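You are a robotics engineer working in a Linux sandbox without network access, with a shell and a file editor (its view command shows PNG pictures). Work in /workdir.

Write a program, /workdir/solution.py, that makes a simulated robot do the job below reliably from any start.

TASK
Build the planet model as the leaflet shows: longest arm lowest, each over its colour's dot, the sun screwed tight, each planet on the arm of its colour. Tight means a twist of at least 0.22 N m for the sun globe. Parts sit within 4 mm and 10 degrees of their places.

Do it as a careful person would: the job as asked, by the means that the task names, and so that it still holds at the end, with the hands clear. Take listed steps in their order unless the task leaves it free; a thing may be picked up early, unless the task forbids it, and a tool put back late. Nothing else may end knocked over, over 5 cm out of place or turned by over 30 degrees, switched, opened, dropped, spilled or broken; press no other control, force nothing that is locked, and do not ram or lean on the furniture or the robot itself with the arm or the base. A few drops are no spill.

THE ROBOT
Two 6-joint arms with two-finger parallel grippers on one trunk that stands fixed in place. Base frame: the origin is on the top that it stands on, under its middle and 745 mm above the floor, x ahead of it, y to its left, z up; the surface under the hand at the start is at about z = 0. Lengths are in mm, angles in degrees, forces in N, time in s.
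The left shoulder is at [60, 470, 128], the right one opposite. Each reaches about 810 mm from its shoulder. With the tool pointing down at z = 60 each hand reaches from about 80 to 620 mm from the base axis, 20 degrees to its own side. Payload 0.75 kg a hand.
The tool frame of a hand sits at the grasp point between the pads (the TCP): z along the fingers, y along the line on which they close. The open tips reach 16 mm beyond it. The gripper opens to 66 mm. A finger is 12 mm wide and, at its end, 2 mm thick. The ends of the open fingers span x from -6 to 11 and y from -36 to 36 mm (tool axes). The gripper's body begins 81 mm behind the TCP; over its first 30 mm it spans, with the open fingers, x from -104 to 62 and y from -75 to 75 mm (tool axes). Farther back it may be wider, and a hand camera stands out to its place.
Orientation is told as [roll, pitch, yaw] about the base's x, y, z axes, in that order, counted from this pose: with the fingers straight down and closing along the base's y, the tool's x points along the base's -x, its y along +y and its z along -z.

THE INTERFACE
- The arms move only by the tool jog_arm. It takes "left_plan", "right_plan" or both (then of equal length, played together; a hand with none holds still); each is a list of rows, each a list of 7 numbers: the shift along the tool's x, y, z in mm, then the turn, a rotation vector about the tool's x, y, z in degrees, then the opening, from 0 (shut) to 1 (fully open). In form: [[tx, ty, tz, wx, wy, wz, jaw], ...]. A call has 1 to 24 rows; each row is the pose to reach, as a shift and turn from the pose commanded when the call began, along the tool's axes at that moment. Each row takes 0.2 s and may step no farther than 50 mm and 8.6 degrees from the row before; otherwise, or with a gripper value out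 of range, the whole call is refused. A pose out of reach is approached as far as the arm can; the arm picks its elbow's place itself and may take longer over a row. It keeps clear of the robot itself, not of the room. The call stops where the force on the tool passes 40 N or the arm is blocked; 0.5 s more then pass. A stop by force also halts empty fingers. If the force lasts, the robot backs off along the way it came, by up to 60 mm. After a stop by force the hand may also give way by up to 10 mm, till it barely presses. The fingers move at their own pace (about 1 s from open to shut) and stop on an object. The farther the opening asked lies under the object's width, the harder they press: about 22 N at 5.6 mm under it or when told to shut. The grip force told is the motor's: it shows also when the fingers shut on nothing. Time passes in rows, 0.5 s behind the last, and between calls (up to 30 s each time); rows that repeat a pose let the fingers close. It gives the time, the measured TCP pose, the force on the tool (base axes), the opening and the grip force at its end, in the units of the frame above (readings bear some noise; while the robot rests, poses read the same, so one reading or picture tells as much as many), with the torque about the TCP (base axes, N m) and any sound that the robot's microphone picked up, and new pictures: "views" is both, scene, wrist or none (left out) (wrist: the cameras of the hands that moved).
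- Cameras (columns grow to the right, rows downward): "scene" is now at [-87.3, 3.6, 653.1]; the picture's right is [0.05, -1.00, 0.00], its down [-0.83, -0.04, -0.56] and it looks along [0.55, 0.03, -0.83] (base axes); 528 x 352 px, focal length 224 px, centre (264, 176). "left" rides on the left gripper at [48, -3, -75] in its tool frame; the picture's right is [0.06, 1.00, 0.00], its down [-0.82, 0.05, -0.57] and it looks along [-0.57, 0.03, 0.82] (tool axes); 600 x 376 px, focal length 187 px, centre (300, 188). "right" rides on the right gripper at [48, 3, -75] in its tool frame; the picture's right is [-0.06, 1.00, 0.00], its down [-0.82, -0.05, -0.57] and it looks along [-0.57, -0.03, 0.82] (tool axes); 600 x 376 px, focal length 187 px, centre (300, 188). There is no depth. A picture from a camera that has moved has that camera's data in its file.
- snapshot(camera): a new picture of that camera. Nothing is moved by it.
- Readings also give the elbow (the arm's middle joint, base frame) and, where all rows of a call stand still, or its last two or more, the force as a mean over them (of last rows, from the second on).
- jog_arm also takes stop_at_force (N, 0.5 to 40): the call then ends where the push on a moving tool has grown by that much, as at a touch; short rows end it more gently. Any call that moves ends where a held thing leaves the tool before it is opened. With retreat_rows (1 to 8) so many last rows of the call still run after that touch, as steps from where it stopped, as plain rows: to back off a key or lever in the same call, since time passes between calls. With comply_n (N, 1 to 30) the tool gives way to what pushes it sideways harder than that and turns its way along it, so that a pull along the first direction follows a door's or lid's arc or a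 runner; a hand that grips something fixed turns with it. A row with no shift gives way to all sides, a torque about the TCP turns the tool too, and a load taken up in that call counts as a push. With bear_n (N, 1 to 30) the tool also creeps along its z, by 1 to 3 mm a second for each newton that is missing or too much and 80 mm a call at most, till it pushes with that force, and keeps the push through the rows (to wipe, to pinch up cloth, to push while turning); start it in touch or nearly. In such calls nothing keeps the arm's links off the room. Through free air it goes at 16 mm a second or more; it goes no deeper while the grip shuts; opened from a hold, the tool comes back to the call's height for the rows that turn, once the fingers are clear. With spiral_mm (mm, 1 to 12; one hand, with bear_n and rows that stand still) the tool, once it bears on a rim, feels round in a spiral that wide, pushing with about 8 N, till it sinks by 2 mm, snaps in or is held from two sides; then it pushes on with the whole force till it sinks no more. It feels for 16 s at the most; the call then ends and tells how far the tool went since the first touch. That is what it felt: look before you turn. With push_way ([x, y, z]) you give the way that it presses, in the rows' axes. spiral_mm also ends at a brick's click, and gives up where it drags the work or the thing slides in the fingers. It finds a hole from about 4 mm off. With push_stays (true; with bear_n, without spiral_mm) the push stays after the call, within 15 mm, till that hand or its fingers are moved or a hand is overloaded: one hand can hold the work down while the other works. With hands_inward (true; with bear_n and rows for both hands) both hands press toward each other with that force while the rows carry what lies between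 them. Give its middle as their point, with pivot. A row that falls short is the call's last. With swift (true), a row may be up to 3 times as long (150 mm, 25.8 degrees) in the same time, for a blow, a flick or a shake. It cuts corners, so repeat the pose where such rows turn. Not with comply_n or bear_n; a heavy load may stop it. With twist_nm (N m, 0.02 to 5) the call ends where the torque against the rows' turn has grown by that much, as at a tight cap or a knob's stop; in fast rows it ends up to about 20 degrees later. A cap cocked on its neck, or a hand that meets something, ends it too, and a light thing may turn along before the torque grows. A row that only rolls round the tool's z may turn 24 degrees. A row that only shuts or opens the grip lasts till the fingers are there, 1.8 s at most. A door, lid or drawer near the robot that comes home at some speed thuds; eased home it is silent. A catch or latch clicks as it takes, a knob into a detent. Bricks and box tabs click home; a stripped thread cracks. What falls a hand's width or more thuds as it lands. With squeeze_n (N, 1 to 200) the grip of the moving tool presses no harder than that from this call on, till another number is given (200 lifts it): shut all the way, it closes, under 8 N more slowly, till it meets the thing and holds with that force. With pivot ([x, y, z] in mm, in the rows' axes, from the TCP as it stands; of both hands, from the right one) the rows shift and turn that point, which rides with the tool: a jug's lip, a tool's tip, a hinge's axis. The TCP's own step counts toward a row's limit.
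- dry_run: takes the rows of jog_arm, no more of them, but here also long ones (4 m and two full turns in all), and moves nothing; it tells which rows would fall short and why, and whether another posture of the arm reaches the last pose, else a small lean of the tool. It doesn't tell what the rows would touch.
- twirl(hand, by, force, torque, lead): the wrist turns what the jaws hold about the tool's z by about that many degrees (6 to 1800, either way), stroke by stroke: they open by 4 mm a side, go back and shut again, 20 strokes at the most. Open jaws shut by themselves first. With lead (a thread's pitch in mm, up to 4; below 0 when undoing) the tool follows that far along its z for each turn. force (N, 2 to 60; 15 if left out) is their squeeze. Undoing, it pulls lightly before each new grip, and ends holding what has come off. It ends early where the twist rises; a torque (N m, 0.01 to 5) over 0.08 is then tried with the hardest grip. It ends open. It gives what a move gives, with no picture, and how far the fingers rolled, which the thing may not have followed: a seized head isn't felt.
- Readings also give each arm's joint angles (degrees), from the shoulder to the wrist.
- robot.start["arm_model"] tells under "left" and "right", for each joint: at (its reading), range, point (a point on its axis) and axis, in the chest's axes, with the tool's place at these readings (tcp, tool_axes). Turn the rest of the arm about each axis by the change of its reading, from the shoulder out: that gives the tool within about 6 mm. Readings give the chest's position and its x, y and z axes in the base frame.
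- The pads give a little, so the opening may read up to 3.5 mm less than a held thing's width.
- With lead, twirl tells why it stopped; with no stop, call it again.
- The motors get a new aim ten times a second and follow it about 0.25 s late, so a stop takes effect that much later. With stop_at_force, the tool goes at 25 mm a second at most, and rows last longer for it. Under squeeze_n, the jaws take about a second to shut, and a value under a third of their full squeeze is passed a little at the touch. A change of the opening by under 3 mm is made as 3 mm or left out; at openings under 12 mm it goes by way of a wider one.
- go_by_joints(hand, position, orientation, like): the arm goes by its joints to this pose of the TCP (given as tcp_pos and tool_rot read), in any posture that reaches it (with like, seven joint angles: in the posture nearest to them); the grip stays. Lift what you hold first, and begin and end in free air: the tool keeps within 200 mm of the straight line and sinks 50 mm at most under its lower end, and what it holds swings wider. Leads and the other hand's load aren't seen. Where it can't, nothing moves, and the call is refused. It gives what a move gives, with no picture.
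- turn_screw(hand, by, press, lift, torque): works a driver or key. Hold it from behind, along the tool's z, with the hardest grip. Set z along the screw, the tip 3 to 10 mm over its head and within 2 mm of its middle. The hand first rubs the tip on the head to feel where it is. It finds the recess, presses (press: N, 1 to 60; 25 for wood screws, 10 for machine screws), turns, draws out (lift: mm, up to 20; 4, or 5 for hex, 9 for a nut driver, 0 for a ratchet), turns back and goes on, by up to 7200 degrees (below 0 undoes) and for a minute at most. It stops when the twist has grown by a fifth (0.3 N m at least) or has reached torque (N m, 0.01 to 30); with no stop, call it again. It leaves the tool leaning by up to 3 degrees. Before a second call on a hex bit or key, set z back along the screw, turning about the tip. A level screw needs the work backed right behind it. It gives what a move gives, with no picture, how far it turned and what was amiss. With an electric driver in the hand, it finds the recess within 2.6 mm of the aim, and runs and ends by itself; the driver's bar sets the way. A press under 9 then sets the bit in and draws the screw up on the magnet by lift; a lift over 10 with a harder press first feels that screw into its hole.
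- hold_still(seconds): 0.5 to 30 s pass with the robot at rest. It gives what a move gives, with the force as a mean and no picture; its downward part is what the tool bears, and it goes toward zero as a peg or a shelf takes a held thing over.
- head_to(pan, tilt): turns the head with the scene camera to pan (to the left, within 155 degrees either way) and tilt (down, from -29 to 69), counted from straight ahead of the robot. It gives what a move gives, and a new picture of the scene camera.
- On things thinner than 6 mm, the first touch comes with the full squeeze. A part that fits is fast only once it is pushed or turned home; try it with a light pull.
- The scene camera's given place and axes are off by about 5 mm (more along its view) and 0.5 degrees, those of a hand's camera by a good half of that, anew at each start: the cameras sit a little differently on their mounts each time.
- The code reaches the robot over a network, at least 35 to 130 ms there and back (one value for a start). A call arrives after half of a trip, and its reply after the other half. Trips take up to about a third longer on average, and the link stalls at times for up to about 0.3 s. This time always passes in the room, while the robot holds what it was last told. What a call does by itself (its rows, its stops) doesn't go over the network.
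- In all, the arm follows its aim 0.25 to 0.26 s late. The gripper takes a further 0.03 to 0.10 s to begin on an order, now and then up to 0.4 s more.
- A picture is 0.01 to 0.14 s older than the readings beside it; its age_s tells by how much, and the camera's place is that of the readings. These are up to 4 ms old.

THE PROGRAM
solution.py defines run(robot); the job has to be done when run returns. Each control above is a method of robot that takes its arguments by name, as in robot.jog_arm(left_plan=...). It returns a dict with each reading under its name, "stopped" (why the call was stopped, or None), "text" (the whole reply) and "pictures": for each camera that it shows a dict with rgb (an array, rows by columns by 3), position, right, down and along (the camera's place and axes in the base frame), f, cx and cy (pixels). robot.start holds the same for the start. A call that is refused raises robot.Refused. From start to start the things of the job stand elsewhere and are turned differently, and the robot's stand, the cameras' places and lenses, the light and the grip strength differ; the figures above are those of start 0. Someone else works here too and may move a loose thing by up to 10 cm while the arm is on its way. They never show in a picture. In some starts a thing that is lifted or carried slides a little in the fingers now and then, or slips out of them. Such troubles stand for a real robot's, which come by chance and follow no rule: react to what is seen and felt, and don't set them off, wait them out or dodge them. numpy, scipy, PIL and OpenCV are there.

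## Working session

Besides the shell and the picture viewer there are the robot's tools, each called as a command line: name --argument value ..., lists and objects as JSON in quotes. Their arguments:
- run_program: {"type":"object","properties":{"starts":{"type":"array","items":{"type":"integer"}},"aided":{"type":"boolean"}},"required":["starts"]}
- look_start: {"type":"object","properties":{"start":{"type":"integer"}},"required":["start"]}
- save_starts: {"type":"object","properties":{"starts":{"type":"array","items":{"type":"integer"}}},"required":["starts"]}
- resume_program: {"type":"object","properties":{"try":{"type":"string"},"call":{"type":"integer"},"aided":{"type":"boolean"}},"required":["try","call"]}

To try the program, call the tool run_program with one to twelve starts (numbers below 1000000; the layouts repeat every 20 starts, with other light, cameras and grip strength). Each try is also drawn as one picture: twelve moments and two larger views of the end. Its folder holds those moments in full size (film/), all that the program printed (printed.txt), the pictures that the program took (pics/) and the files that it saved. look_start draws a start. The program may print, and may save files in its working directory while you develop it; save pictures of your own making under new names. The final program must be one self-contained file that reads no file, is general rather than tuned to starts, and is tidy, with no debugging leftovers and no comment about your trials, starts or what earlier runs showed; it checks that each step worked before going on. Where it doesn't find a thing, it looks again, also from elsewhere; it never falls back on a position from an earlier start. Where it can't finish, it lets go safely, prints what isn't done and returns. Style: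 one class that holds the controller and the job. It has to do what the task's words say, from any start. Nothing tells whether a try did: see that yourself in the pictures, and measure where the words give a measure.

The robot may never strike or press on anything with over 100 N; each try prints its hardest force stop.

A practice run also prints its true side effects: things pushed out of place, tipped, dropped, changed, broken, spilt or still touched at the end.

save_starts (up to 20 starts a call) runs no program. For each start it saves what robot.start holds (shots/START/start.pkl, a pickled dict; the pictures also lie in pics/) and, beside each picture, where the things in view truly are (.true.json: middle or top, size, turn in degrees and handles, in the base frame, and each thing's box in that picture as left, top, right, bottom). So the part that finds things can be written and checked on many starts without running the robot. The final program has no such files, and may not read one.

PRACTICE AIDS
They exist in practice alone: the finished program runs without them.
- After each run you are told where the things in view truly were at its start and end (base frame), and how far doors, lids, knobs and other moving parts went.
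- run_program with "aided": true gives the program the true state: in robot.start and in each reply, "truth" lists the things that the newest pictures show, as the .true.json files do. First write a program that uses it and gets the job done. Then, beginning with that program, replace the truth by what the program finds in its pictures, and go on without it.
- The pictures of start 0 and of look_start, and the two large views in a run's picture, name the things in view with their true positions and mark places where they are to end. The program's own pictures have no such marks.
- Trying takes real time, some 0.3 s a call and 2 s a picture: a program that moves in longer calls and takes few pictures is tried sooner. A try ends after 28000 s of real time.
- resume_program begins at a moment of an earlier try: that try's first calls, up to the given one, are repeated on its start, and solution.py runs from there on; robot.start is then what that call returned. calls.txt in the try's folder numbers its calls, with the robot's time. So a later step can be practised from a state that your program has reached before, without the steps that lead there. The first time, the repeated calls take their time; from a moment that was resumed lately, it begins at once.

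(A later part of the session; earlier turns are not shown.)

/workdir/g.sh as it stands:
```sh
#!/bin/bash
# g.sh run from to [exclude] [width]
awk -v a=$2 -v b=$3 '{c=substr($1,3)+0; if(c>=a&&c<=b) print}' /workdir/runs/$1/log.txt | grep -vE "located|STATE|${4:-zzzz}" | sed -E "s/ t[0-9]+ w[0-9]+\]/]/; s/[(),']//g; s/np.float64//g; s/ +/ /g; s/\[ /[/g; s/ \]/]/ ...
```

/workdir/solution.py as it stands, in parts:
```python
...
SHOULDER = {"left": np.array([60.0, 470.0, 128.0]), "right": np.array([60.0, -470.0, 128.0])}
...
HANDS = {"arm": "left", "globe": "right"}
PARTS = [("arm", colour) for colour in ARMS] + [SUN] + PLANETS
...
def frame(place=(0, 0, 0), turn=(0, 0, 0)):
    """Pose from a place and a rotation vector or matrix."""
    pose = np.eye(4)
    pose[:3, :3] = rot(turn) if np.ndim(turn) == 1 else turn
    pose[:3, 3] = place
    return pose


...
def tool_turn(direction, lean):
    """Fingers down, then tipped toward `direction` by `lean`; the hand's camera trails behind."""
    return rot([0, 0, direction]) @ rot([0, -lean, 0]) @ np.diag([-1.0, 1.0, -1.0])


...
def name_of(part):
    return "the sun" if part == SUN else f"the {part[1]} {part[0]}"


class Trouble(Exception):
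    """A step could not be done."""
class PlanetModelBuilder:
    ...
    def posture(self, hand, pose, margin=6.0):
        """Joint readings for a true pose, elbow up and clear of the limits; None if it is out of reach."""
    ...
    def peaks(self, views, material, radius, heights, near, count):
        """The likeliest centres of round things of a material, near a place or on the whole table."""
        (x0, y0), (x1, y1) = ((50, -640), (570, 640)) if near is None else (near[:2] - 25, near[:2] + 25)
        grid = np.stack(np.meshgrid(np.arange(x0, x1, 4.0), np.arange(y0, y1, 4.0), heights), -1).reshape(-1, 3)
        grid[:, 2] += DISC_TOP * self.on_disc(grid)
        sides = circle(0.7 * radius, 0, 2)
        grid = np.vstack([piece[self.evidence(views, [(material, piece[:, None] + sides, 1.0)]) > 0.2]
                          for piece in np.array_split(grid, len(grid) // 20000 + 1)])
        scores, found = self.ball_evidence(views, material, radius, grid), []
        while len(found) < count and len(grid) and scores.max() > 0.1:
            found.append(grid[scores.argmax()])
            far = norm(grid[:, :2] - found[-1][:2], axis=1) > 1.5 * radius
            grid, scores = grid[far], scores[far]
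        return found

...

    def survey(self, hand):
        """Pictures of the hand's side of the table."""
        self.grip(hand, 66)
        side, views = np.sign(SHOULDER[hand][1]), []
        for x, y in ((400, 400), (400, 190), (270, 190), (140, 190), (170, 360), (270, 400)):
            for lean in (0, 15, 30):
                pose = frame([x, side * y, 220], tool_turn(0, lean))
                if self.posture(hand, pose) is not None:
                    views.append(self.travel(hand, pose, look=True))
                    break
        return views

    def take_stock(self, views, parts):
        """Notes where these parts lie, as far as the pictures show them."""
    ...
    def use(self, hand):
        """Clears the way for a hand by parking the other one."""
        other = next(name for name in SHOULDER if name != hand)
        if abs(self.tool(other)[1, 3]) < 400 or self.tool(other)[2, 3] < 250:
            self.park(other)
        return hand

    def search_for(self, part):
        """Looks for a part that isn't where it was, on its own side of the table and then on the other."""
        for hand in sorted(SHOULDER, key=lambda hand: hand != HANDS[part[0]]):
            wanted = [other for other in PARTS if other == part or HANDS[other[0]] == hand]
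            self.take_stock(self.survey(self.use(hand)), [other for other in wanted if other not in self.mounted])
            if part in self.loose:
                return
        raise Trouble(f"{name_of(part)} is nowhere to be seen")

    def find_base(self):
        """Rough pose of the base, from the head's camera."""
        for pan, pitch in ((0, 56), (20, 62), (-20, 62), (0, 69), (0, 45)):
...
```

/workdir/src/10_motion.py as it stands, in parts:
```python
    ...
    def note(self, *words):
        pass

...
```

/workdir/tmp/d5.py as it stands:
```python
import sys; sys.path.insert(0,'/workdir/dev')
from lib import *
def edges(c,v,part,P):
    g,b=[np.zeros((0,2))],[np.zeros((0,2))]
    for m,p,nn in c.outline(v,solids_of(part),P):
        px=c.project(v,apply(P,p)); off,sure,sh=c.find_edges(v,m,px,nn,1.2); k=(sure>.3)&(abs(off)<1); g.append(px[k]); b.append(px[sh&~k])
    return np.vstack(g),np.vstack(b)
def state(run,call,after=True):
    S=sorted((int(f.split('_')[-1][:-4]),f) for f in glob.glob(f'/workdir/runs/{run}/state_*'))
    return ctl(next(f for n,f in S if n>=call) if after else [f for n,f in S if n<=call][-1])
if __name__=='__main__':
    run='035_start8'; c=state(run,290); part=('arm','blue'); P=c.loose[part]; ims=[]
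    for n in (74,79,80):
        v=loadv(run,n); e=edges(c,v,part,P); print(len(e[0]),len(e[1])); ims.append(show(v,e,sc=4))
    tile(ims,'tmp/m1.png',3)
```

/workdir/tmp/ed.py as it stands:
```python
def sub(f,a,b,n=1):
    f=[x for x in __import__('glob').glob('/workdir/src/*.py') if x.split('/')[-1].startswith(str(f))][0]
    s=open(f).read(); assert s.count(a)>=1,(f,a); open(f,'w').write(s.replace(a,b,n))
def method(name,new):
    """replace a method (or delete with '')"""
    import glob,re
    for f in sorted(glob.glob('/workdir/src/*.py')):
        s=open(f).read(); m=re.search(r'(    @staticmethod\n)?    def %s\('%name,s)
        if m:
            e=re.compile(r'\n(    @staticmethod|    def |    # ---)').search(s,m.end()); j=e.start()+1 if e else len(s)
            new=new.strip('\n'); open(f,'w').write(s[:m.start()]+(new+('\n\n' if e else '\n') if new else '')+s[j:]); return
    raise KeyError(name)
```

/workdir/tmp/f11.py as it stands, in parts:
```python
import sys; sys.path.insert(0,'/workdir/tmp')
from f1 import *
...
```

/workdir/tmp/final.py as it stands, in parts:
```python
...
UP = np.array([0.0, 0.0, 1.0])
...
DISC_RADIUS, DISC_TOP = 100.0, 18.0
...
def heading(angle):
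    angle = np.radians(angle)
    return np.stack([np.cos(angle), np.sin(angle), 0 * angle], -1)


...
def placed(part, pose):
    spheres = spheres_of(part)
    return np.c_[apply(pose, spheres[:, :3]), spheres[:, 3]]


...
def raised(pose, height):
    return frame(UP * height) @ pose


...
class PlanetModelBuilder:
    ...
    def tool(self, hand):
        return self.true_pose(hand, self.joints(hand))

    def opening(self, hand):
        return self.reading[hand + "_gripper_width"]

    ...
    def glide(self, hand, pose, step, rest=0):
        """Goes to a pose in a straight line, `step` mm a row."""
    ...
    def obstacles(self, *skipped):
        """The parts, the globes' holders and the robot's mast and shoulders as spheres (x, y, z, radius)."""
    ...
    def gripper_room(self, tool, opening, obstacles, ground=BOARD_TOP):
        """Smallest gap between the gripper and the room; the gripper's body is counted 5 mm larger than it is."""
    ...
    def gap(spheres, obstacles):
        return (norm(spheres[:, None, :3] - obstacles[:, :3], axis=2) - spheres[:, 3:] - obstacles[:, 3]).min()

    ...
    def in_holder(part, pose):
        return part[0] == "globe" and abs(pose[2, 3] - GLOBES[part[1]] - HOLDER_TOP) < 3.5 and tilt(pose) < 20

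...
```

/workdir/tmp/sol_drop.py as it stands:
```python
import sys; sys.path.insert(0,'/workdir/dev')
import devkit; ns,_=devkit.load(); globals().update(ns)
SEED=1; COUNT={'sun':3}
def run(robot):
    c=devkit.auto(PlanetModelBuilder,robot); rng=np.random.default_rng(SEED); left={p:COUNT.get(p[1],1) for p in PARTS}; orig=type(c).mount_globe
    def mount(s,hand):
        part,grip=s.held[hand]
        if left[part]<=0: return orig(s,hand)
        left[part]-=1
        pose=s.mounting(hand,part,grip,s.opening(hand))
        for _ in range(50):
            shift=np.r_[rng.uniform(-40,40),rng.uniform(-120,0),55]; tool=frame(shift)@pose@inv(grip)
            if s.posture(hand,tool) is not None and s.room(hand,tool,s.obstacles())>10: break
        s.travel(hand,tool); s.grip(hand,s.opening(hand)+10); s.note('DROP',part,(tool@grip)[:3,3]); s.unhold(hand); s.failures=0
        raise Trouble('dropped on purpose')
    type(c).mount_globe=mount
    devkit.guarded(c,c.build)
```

```bash
cd /workdir && cat > tmp/e1.py <<'E'
import sys; sys.path.insert(0,'/workdir/tmp')
from ed import *
sub('30','((50, -640), (570, 640))','((-90, -640), (570, 640))')
sub('50','''    def survey(self, hand):
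        """Pictures of the hand's side of the table."""''','''    def survey(self, hand, inward=0):
        """Pictures of the hand's side of the table, looking ahead or turned that far toward the middle."""''')
sub('50','''pose = frame([x, side * y, 220], tool_turn(0, lean))
                if self.posture(hand, pose) is not None:''','''pose = frame([x, side * y, 220], tool_turn(-side * inward, lean))
                if self.posture(hand, pose) is not None:''')
method('search_for','''
    def search_for(self, part):
        """Looks for a part that isn't where it was: on its own side of the table, on the other, then across both."""
        for inward, hand in product((0, 90), sorted(SHOULDER, key=lambda hand: hand != HANDS[part[0]])):
            wanted = [other for other in PARTS if other == part or (HANDS[other[0]] == hand and not inward)]
            views = self.survey(self.use(hand), inward)
            self.take_stock(views, [other for other in wanted if other not in self.mounted])
            if part in self.loose:
                return
        raise Trouble(f"{name_of(part)} is nowhere to be seen")
''')
E
python tmp/e1.py; sed -i "s/^SEED=.*/SEED=2; COUNT={'sun':1}/" tmp/sol_drop.py; cp tmp/sol_drop.py solution.py
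```

```text
(no output)
```

resume_program --try "068_start2046" --call 601 --aided true

```text
start 2046: the program ran to its end; ended at 3038 s after 1167 calls; force stops 0; side effects: planet sun was dropped, not set down; picture: runs/069_start2046/film.png
truly, at the start (base frame, mm): planet model base middle [344.0, 36.0, 60.0], turned -82.0 degrees; purple planet arm middle [293.0, 362.0, 55.0], turned -3.0 degrees; neptune globe middle [473.0, -202.0, 27.0], turned -146.0 degrees; teal planet arm middle [291.0, 478.0, 50.0], turned -3.0 degrees; uranus globe middle [236.0, -381.0, 28.0], turned 59.0 degrees; yellow planet arm middle [275.0, 305.0, 44.0], turned -3.0 degrees; saturn globe middle [340.0, -265.0, 33.0], turned 180.0 degrees; orange planet arm middle [272.0, 421.0, 39.0], turned -3.0 degrees; jupiter globe middle [354.0, -139.0, 26.0], turned 12.0 degrees; red planet arm middle [438.0, 413.0, 33.0], turned 177.0 degrees; mars globe middle [284.0, -208.0, 23.0], turned 154.0 degrees; blue planet arm middle [392.0, 232.0, 20.0], turned -163.0 degrees; earth globe middle [323.0, -326.0, 25.0], turned -22.0 degrees; white planet arm middle [454.0, 471.0, 22.0], turned 177.0 degrees; venus globe middle [200.0, -302.0, 25.0], turned -77.0 degrees; grey planet arm middle [455.0, 354.0, 17.0], turned 177.0 degrees
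truly, at the end (base frame, mm): planet model base middle [251.0, -4.0, 60.0], turned 153.0 degrees; purple planet arm middle [185.0, 33.0, 65.0], turned 151.0 degrees; neptune globe middle [115.0, 72.0, 121.0], turned -118.0 degrees; teal planet arm middle [310.0, -36.0, 71.0], turned -29.0 degrees; uranus globe middle [374.0, -71.0, 121.0], turned -45.0 degrees; yellow planet arm middle [256.0, -63.0, 76.0], turned -85.0 degrees; saturn globe middle [262.0, -127.0, 124.0], turned 6.0 degrees; orange planet arm middle [250.0, 47.0, 82.0], turned 92.0 degrees; jupiter globe middle [248.0, 104.0, 127.0], turned 17.0 degrees; red planet arm middle [215.0, -27.0, 87.0], turned -147.0 degrees; mars globe middle [174.0, -54.0, 116.0], turned -151.0 degrees; blue planet arm middle [282.0, 16.0, 92.0], turned 32.0 degrees; earth globe middle [318.0, 38.0, 118.0], turned -166.0 degrees; white planet arm middle [225.0, 11.0, 98.0], turned 152.0 degrees; venus globe middle [193.0, 28.0, 118.0], turned -125.0 degrees; grey planet arm middle [272.0, -15.0, 103.0], turned -28.0 degrees
(np.float64(0.225137238460154), '068_start2046', 601)
The planet model is built.
```

```bash
cd /workdir; cp tmp/final_063.py solution.py; d=$(ls -d runs/069_*); cat $d/tb.txt; ./g.sh ${d#runs/} 0 9999 "\] (base|socket|foot|try|rest|at grip|peg|sun|held|gripped) " 120
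```

```text
[c621 v151] pick globe sun [37.23 -156.29 24.54] [36.89 -156.27 24.17] [36.93 -156.38 24.3] 0.84 70.25
[c635 v153] put down globe sun [138.63 -207.2 23.58] 64.22
[c643 v156] pick globe sun [139.04 -206.28 23.74] [138.84 -206.31 23.72] [138.91 -206.28 23.77] 0.69 88.46
[c660 v158] put down globe sun [138.54 -207.42 24.95] 63.8
[c668 v161] pick globe sun [137.91 -208.58 23.57] [138.14 -208.9 23.15] [138.12 -208.78 23.43] 0.67 74.3
[c682 v162] DROP globe sun [232.32 -88.57 199.94]
[c682 v162] TROUBLE dropped on purpose
[c690 v165] pick globe sun [232.3 -89.97 56.6] [232.09 -88.8 57.31] [232.29 -89.37 57.65] 0.68 0.0
[c718 v170] mounted globe sun [-0.76 -0.74 -0.76] 0.58
[c792 v178] tighten 0.04 11.1 [0. 0.27 0.31 0.3 0.38]
[c806 v182] pick globe grey [431.34 -202.89 27.75] [431.38 -202.72 27.59] [431.31 -202.81 27.71] 0.81 0.0
[c818 v183] DROP globe grey [324.69 -141.36 175.48]
[c818 v183] TROUBLE dropped on purpose
[c823 v185] TROUBLE there is no way to take the grey globe
[c841 v191] pick globe orange [358.97 -141.05 33.56] [358.39 -143.11 34.28] [359.01 -141.05 33.27] 0.67 0.0
[c855 v193] put down globe orange [137.96 -208.91 21.57] 64.33
[c865 v196] pick globe grey [329.88 -113.31 6.95] [329.67 -113.1 7.74] [329.66 -113.45 7.8] 0.66 72.21
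[c881 v198] put down globe grey [425.96 -415.75 9.91] 63.57
[c891 v201] pick globe grey [426.6 -419.29 8.23] [426.49 -418.74 7.58] [426.5 -418.85 8.11] 0.66 81.82
[c906 v203] put down globe grey [424.82 -416.22 9.29] 61.82
[c914 v206] pick globe grey [424.43 -417.92 7.61] [424.5 -417.51 7.82] [424.48 -417.62 7.82] 0.62 75.98
[c937 v211] mounted globe grey [0.15 0.15 1.04] 0.8
[c948 v214] pick globe white [208.41 -306.44 31.36] [208.46 -306.21 32.15] [208.23 -306.44 32.33] 0.67 0.0
[c962 v215] DROP globe white [201.85 -9.94 177.88]
[c962 v215] TROUBLE dropped on purpose
[c979 v220] pick globe white [199.18 -2.74 40.95] [199.11 -2.55 41.18] [199.1 -2.57 41.19] 0.8 0.0
[c994 v222] put down globe white [393.13 224.27 18.22] 46.86
[c1003 v225] pick globe white [392.54 223.46 10.91] [392.46 223.06 10.93] [392.49 223.17 10.88] 0.85 70.89
[c1076 v234] mounted globe white [0.45 0.66 0.04] 0.83
[c1083 v237] pick globe blue [331.76 -328.89 30.51] [331.68 -328.31 31.4] [331.74 -328.69 31.82] 0.84 0.0
[c1095 v238] DROP globe blue [294.01 -76.51 177.98]
[c1095 v238] TROUBLE dropped on purpose
[c1105 v243] pick globe blue [322.65 -131.93 11.2] [323.12 -131.99 10.88] [323.11 -131.98 11.08] 0.65 109.9
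[c1122 v245] put down globe blue [425.96 -415.93 11.27] 112.0
[c1130 v248] pick globe blue [425.08 -418.44 10.41] [425.11 -418.61 11.83] [425.06 -418.8 11.03] 0.68 115.55
[c1146 v250] put down globe blue [426.69 -416.17 11.3] 69.88
[c1154 v253] pick globe blue [425.55 -415.45 11.21] [425.78 -415.1 12.03] [425.67 -415.21 10.92] 0.79 65.28
[c1202 v260] mounted globe blue [-0.05 0.04 0.11] 0.85
[c1208 v263] pick globe red [290.42 -211.11 28.32] [290.77 -210.7 28.84] [290.43 -211.03 29.35] 0.86 0.0
[c1222 v264] DROP globe red [155.56 -97.21 175.11]
[c1222 v264] TROUBLE dropped on purpose
[c1233 v267] pick globe red [165.78 -84.09 10.05] [167.25 -82.9 9.07] [165.82 -83.54 10.08] 0.64 65.04
[c1247 v269] put down globe red [427.31 -416.67 8.78] 64.24
[c1256 v272] pick globe red [426.06 -416.68 8.74] [425.94 -416.27 9.04] [426. -416.4 8.69] 0.67 61.3
[c1300 v277] mounted globe red [0.53 -0.33 0.38] 0.72
[c1305 v280] pick globe orange [140.99 -210.37 20.19] [140.61 -209.82 21.99] [140.73 -209.98 20.25] 0.77 62.16
[c1319 v281] DROP globe orange [241.59 61.18 187.54]
[c1319 v281] TROUBLE dropped on purpose
[c1326 v283] TROUBLE the orange globe isnt where it was
[c1348 v293] TROUBLE the orange globe isnt where it was
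[c1378 v304] pick globe orange [129.36 101.15 19.39] [129.1 101.76 19.36] [129.29 101.28 18.89] 0.7 64.0
[c1392 v306] put down globe orange [393.88 191.28 20.26] 69.2
[c1400 v309] pick globe orange [393.2 188.36 20.1] [393.78 188.21 21.86] [393.58 188.41 20.17] 0.82 66.04
[c1458 v318] mounted globe orange [0.04 -0.02 0.75] 0.44
[c1464 v321] pick globe yellow [347.35 -267.41 40.13] [344.86 -267.8 41.83] [347.21 -267.48 40.27] 0.74 0.0
[c1479 v322] DROP globe yellow [250.2 -173.88 183.92]
[c1479 v322] TROUBLE dropped on purpose
[c1486 v325] pick globe yellow [269.72 -148.59 25.47] [269.38 -149.87 27.95] [269.41 -149.72 27.7] 0.59 57.72
[c1498 v327] put down globe yellow [138.83 -203.73 29.61] 62.89
[c1507 v330] pick globe yellow [138.1 -203.91 29.2] [138.12 -202.43 30.81] [138.32 -202.9 27.93] 0.82 78.64
[c1571 v343] mounted globe yellow [1.73 -2.05 0.57] 0.75
[c1582 v346] pick globe teal [245.74 -385.28 34.78] [245.42 -385.74 35.22] [245.79 -385.46 34.78] 0.9 0.0
[c1594 v347] DROP globe teal [415.55 -108.1 181.77]
[c1594 v347] TROUBLE dropped on purpose
[c1604 v352] pick globe teal [500.88 -84.76 12.46] [501.49 -85.04 11.59] [500.91 -84.7 12.3] 0.78 65.52
[c1621 v354] put down globe teal [137.57 -191.26 14.42] 66.29
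[c1629 v357] pick globe teal [141.89 -190.65 13.97] [141.51 -190.56 13.41] [141.58 -190.55 13.62] 0.89 61.38
[c1677 v366] mounted globe teal [0.01 -0.48 0.4] 0.8
[c1683 v369] pick globe purple [479.23 -202.53 32.82] [479.67 -201.94 32.87] [479.14 -202.28 33.36] 0.9 0.0
[c1698 v370] DROP globe purple [144.93 34.26 181.59]
[c1698 v370] TROUBLE dropped on purpose
[c1719 v375] pick globe purple [80.67 -90.41 14.24] [80.67 -90.21 14.49] [80.64 -90.21 14.26] 0.89 68.0
[c1761 v380] mounted globe purple [-0.23 0.26 -0.82] 0.79
[c1766 v383] review {sun: [0.79 0.7 0.79] grey: [0.57 0.5 0.65] white: [0.6 0.68 0.67] blue: [0.56 0.49 0.66] red: [0.57cat: runs/069_start2046/tb.txt: No such file or directory
```

```bash
cd /workdir && python dev/build.py && cp tmp/final.py tmp/final_070.py && cp tmp/final.py solution.py && wc -l solution.py && awk 'length>120' solution.py; python -m pyflakes solution.py 2>&1 | head; diff tmp/final_063.py solution.py | head -220; timeout 550 python tmp/t6.py 046_start167 2>&1 | grep -c EXC
```

```text
2197 lines; longest 120 over 130: 0
2196 solution.py
python3.13: No module named pyflakes
24a25,26
> # how far from a shoulder's axis the fingers have to stay
> SHOULDER_ROOM = 127.0
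154a157,163
> def swung(pose, view):
>     """A globe's pose with its foot swung far toward and away from a camera, and a little to the sides."""
>     pivot = unit(np.cross(pose[:3, 2], pose[:3, 3] - view["pose"][:3, 3]))
>     return [pointed(pose, unit(rot(pivot * swing) @ pose[:3, 2] + pivot * aside))
>             for swing in range(-60, 61, 12) for aside in (-0.16, 0, 0.16)]
> 
> 
455a465,467
>     def rise(self, hand, height):
>         self.follow(hand, self.swing(hand, self.joints(hand), self.above(hand, self.joints(hand), height)), rest=1)
> 
891c903
<         (x0, y0), (x1, y1) = ((50, -640), (570, 640)) if near is None else (near[:2] - 25, near[:2] + 25)
---
>         (x0, y0), (x1, y1) = ((-90, -640), (570, 640)) if near is None else (near[:2] - 25, near[:2] + 25)
1145c1157
<         spheres += [[0, 0, z, 55] for z in range(0, 600, 40)]
---
>         spheres += [[0, 0, z, np.interp(z, [50, 130, 200, 260], [48, 30, 30, 55])] for z in range(0, 600, 20)]
1266,1270c1278,1286
<         # close to a shoulder, the hand has room only if it points straight away from it
<         outward = [pose[:2, 3] - shoulder[:2] for shoulder in SHOULDER.values()]
<         ways = [azimuth(way) for way in outward if norm(way) < NEAR_BODY] + list(start + np.arange(0, 360, 15))
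<         for way, lean in product(ways, range(-36, 49, 6)):
<             tool = frame(pose[:3, 3], tool_turn(way, lean)) @ frame([-PAD_MIDDLE, 0, beyond - 16])
---
>         # close to a shoulder, the hand has room only if it points away from it and keeps to the globe's far side
>         outward = min((pose[:2, 3] - shoulder[:2] for shoulder in SHOULDER.values()), key=norm)
>         spare, ways = norm(outward) - SHOULDER_ROOM, start + np.arange(0, 360, 15)
>         ways = [*ways[45 * abs(heading(ways - azimuth(outward))[:, 1]) < spare]] + [azimuth(outward)] * int(spare < 45)
>         reach = frame([np.clip(spare, -4, 0) - PAD_MIDDLE, 0, beyond - 16])
>         # under the model's arms, it may have to lean sideways too
>         sides = range(-36, 37, 12) if norm(pose[:2, 3] - self.base[:2, 3]) < 190 else [0]
>         for way, lean, side in product(ways, range(-48, 49, 6), sides):
>             tool = frame(pose[:3, 3], tool_turn(way, lean) @ rot([side, 0, 0])) @ reach
1272c1288
<             width = 2 * max(radius, ring * norm(axis[::2]))
---
>             width, awkward = 2 * max(radius, ring * norm(axis[::2])), side != 0 or lean < -36
1274c1290
<                 yield 50 - 25 * abs(axis[1]) + leaning, tool, width, False
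---
>                 yield 50 - 25 * abs(axis[1]) + leaning + 50 * awkward, tool, width, False
1276c1292
<                 direct = self.foot_shows(colour, axis, 2.0)
---
>                 direct = self.foot_shows(colour, axis, 2.0) and not awkward
1278c1294
<                 yield cost + 20 * abs(axis[1]), tool, width, direct
---
>                 yield cost + 20 * abs(axis[1]) + 50 * awkward, tool, width, direct
1283c1299
<         least, most = least_slant(colour) - 4 + 2 * margin, 58 - 4 * margin
---
>         least, most = least_slant(colour) - 4 + 2 * margin, (46 if colour == "sun" else 58) - 4 * margin
1454,1455c1470,1471
<     def survey(self, hand):
<         """Pictures of the hand's side of the table."""
---
>     def survey(self, hand, inward=0):
>         """Pictures of the hand's side of the table, looking ahead or turned that far toward the middle."""
1460c1476
<                 pose = frame([x, side * y, 220], tool_turn(0, lean))
---
>                 pose = frame([x, side * y, 220], tool_turn(-side * inward, lean))
1513,1516c1529,1533
<         """Looks for a part that isn't where it was, on its own side of the table and then on the other."""
<         for hand in sorted(SHOULDER, key=lambda hand: hand != HANDS[part[0]]):
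<             wanted = [other for other in PARTS if other == part or HANDS[other[0]] == hand]
<             self.take_stock(self.survey(self.use(hand)), [other for other in wanted if other not in self.mounted])
---
>         """Looks for a part that isn't where it was: on its own side of the table, on the other, then across both."""
>         for inward, hand in product((0, 90), sorted(SHOULDER, key=lambda hand: hand != HANDS[part[0]])):
>             wanted = [other for other in PARTS if other == part or (HANDS[other[0]] == hand and not inward)]
>             views = self.survey(self.use(hand), inward)
>             self.take_stock(views, [other for other in wanted if other not in self.mounted])
1604,1605c1621
<         self.glide(hand, raised(self.tool(hand), max(16, (POST_TOP + 10 - pose[2, 3]) * self.on_post(pose))), 4)
<         self.follow(hand, self.swing(hand, self.joints(hand), self.above(hand, self.joints(hand), 40)), rest=1)
---
>         self.lift(hand, max(16, (POST_TOP + 10 - pose[2, 3]) * self.on_post(pose)))
1607a1624,1641
>     def lift(self, hand, height):
>         """Lifts what the hand has taken, slowly at first; from under the model's arms, by the freest way."""
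>         def freedom(shift):
>             poses = [frame(shift * share) @ start for share in (0.25, 0.5, 0.75, 1)]
>             poses += [raised(poses[-1], rise) for rise in (20, 40, 70)]
>             if self.posture(hand, poses[3], 2.0) is None:
>                 return -np.inf
>             rooms = [min(self.gripper_room(pose, self.opening(hand), obstacles, -50),
>                          self.gap(placed(part, pose @ grip), obstacles)) for pose in poses]
>             return min(3, *rooms) - 0.01 * norm(shift[:2])
> 
>         (part, grip), start, obstacles, shifts = self.held[hand], self.tool(hand), self.obstacles(), [UP * height]
>         if part[0] == "globe" and 20 < norm((start @ grip - self.base)[:2, 3]) < 190:
>             shifts += [heading(way) * far + UP * rise for way in range(0, 360, 30)
>                        for far, rise in ((12, 25), (25, 8), (25, 40), (50, 25))]
>         self.glide(hand, frame(max(shifts, key=freedom)) @ start, 4)
>         self.rise(hand, 40)
> 
1631,1641c1665,1681
<         """A held globe's pose, turned to suit its peg or neck in the picture; None if that doesn't show."""
<         solids, best = screens_of(part, np.eye(4))[:-1] + solids_of(part)[-1:], (None, 0.3)
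<         for searched in (False, True):
<             if searched:
<                 axis, clear = self.search_peg([view], part[1], pose[:3, 3], pose[:3, 2], -np.inf)
<                 pose = pointed(pose, axis) if clear > 1 else pose
<             found = self.fit([view], solids, pose, [*FIXED, 6, 6, 6], (4, 2, 1.5, 1.2))
<             best = max(best, found, key=lambda fit: fit[1])
<             if best[1] > 0.42:
<                 break
<         return best[0]
---
>         """A held globe's pose, turned to suit its peg or neck in the picture; None if that doesn't show.
> 
>         The farther from its last place a foot is found, the more plainly it has to show.
>         """
>         def fitted(guess, doubt):
>             found, support = self.fit([view], solids, guess, [*FIXED, 6, 6, 6], (4, 2, 1.5, 1.2))
>             found = pointed(pose, found[:3, 2])
>             return found, support - doubt * np.interp(norm(rotvec(inv(pose) @ found)), [0, 60], [0.4, 1])
> 
>         solids = screens_of(part, np.eye(4))[:-1] + solids_of(part)[-1:]
>         fits = [fitted(pose, 0.0)]
>         if fits[0][1] < 0.6:
>             axis, clear = self.search_peg([view], part[1], pose[:3, 3], pose[:3, 2], -np.inf)
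>             guesses = swung(pose, view) + swung(pointed(pose, axis), view) * int(clear > 1)
>             fits += [fitted(guess, 0.24) for guess in guesses]
>         found, support = max(fits, key=lambda fit: fit[1])
>         return found if support > 0.3 else None
1737a1778,1786
>     def leave_base(self, hand):
>         """Sets the held base down where it is; fingers that have lost it rise clear of its post instead."""
>         if self.opening(hand) < 4:
>             self.unhold(hand)
>             self.rise(hand, 60)
>         else:
>             self.sink(hand, (self.tool(hand) @ self.held[hand][1])[2, 3], step=3.0)
>             self.unhold(hand)
> 
2066,2067c2115
<                 self.sink(hand, (self.tool(hand) @ self.held[hand][1])[2, 3], step=3.0)
<                 self.unhold(hand)
---
>                 self.leave_base(hand)
0
```

```bash
cd /workdir && cat > tmp/e1.py <<'E'
import sys; sys.path.insert(0,'/workdir/tmp')
from ed import *
method('lift','''
    def lift(self, hand, height):
        """Lifts what the hand has taken, slowly at first; a globe that lies under something, by the freest way."""
        def freedom(shift):
            poses = [frame(shift * share) @ start for share in (0.25, 0.5, 0.75, 1)]
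            poses += [raised(poses[-1], rise) for rise in (20, 40, 70)]
            rooms = [min(self.gripper_room(pose, self.opening(hand), overhead, -50),
                         self.gap(placed(part, pose @ grip), overhead)) for pose in poses]
            return min(3, *rooms) - 0.01 * norm(shift[:2])

        (part, grip), start, obstacles, shifts = self.held[hand], self.tool(hand), self.obstacles(), [UP * height]
        overhead = obstacles[obstacles[:, 2] > max((start @ grip)[2, 3], DISC_TOP - 1)]
        if part[0] == "globe" and not self.in_holder(part, start @ grip) and freedom(shifts[0]) < -0.5:
            aslant = [heading(way) * far + UP * rise for way in range(0, 360, 30)
                      for far, rise in ((12, 25), (25, 8), (25, 40), (50, 25))]
            shifts += [shift for shift in aslant if self.posture(hand, frame(shift) @ start, 2.0) is not None]
        self.note("lift", len(shifts), freedom(shifts[0]), max(shifts, key=freedom))
        self.glide(hand, frame(max(shifts, key=freedom)) @ start, 4)
        self.rise(hand, 40)
''')
E
python tmp/e1.py && python dev/build.py && cp tmp/final.py tmp/final_070.py && cp tmp/final.py solution.py && timeout 550 python tmp/t6.py 046_start167 2>&1 | grep -c EXC; grep -c "self.note\|checkpoint" solution.py
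```

```text
2197 lines; longest 120 over 130: 0
0
0
```

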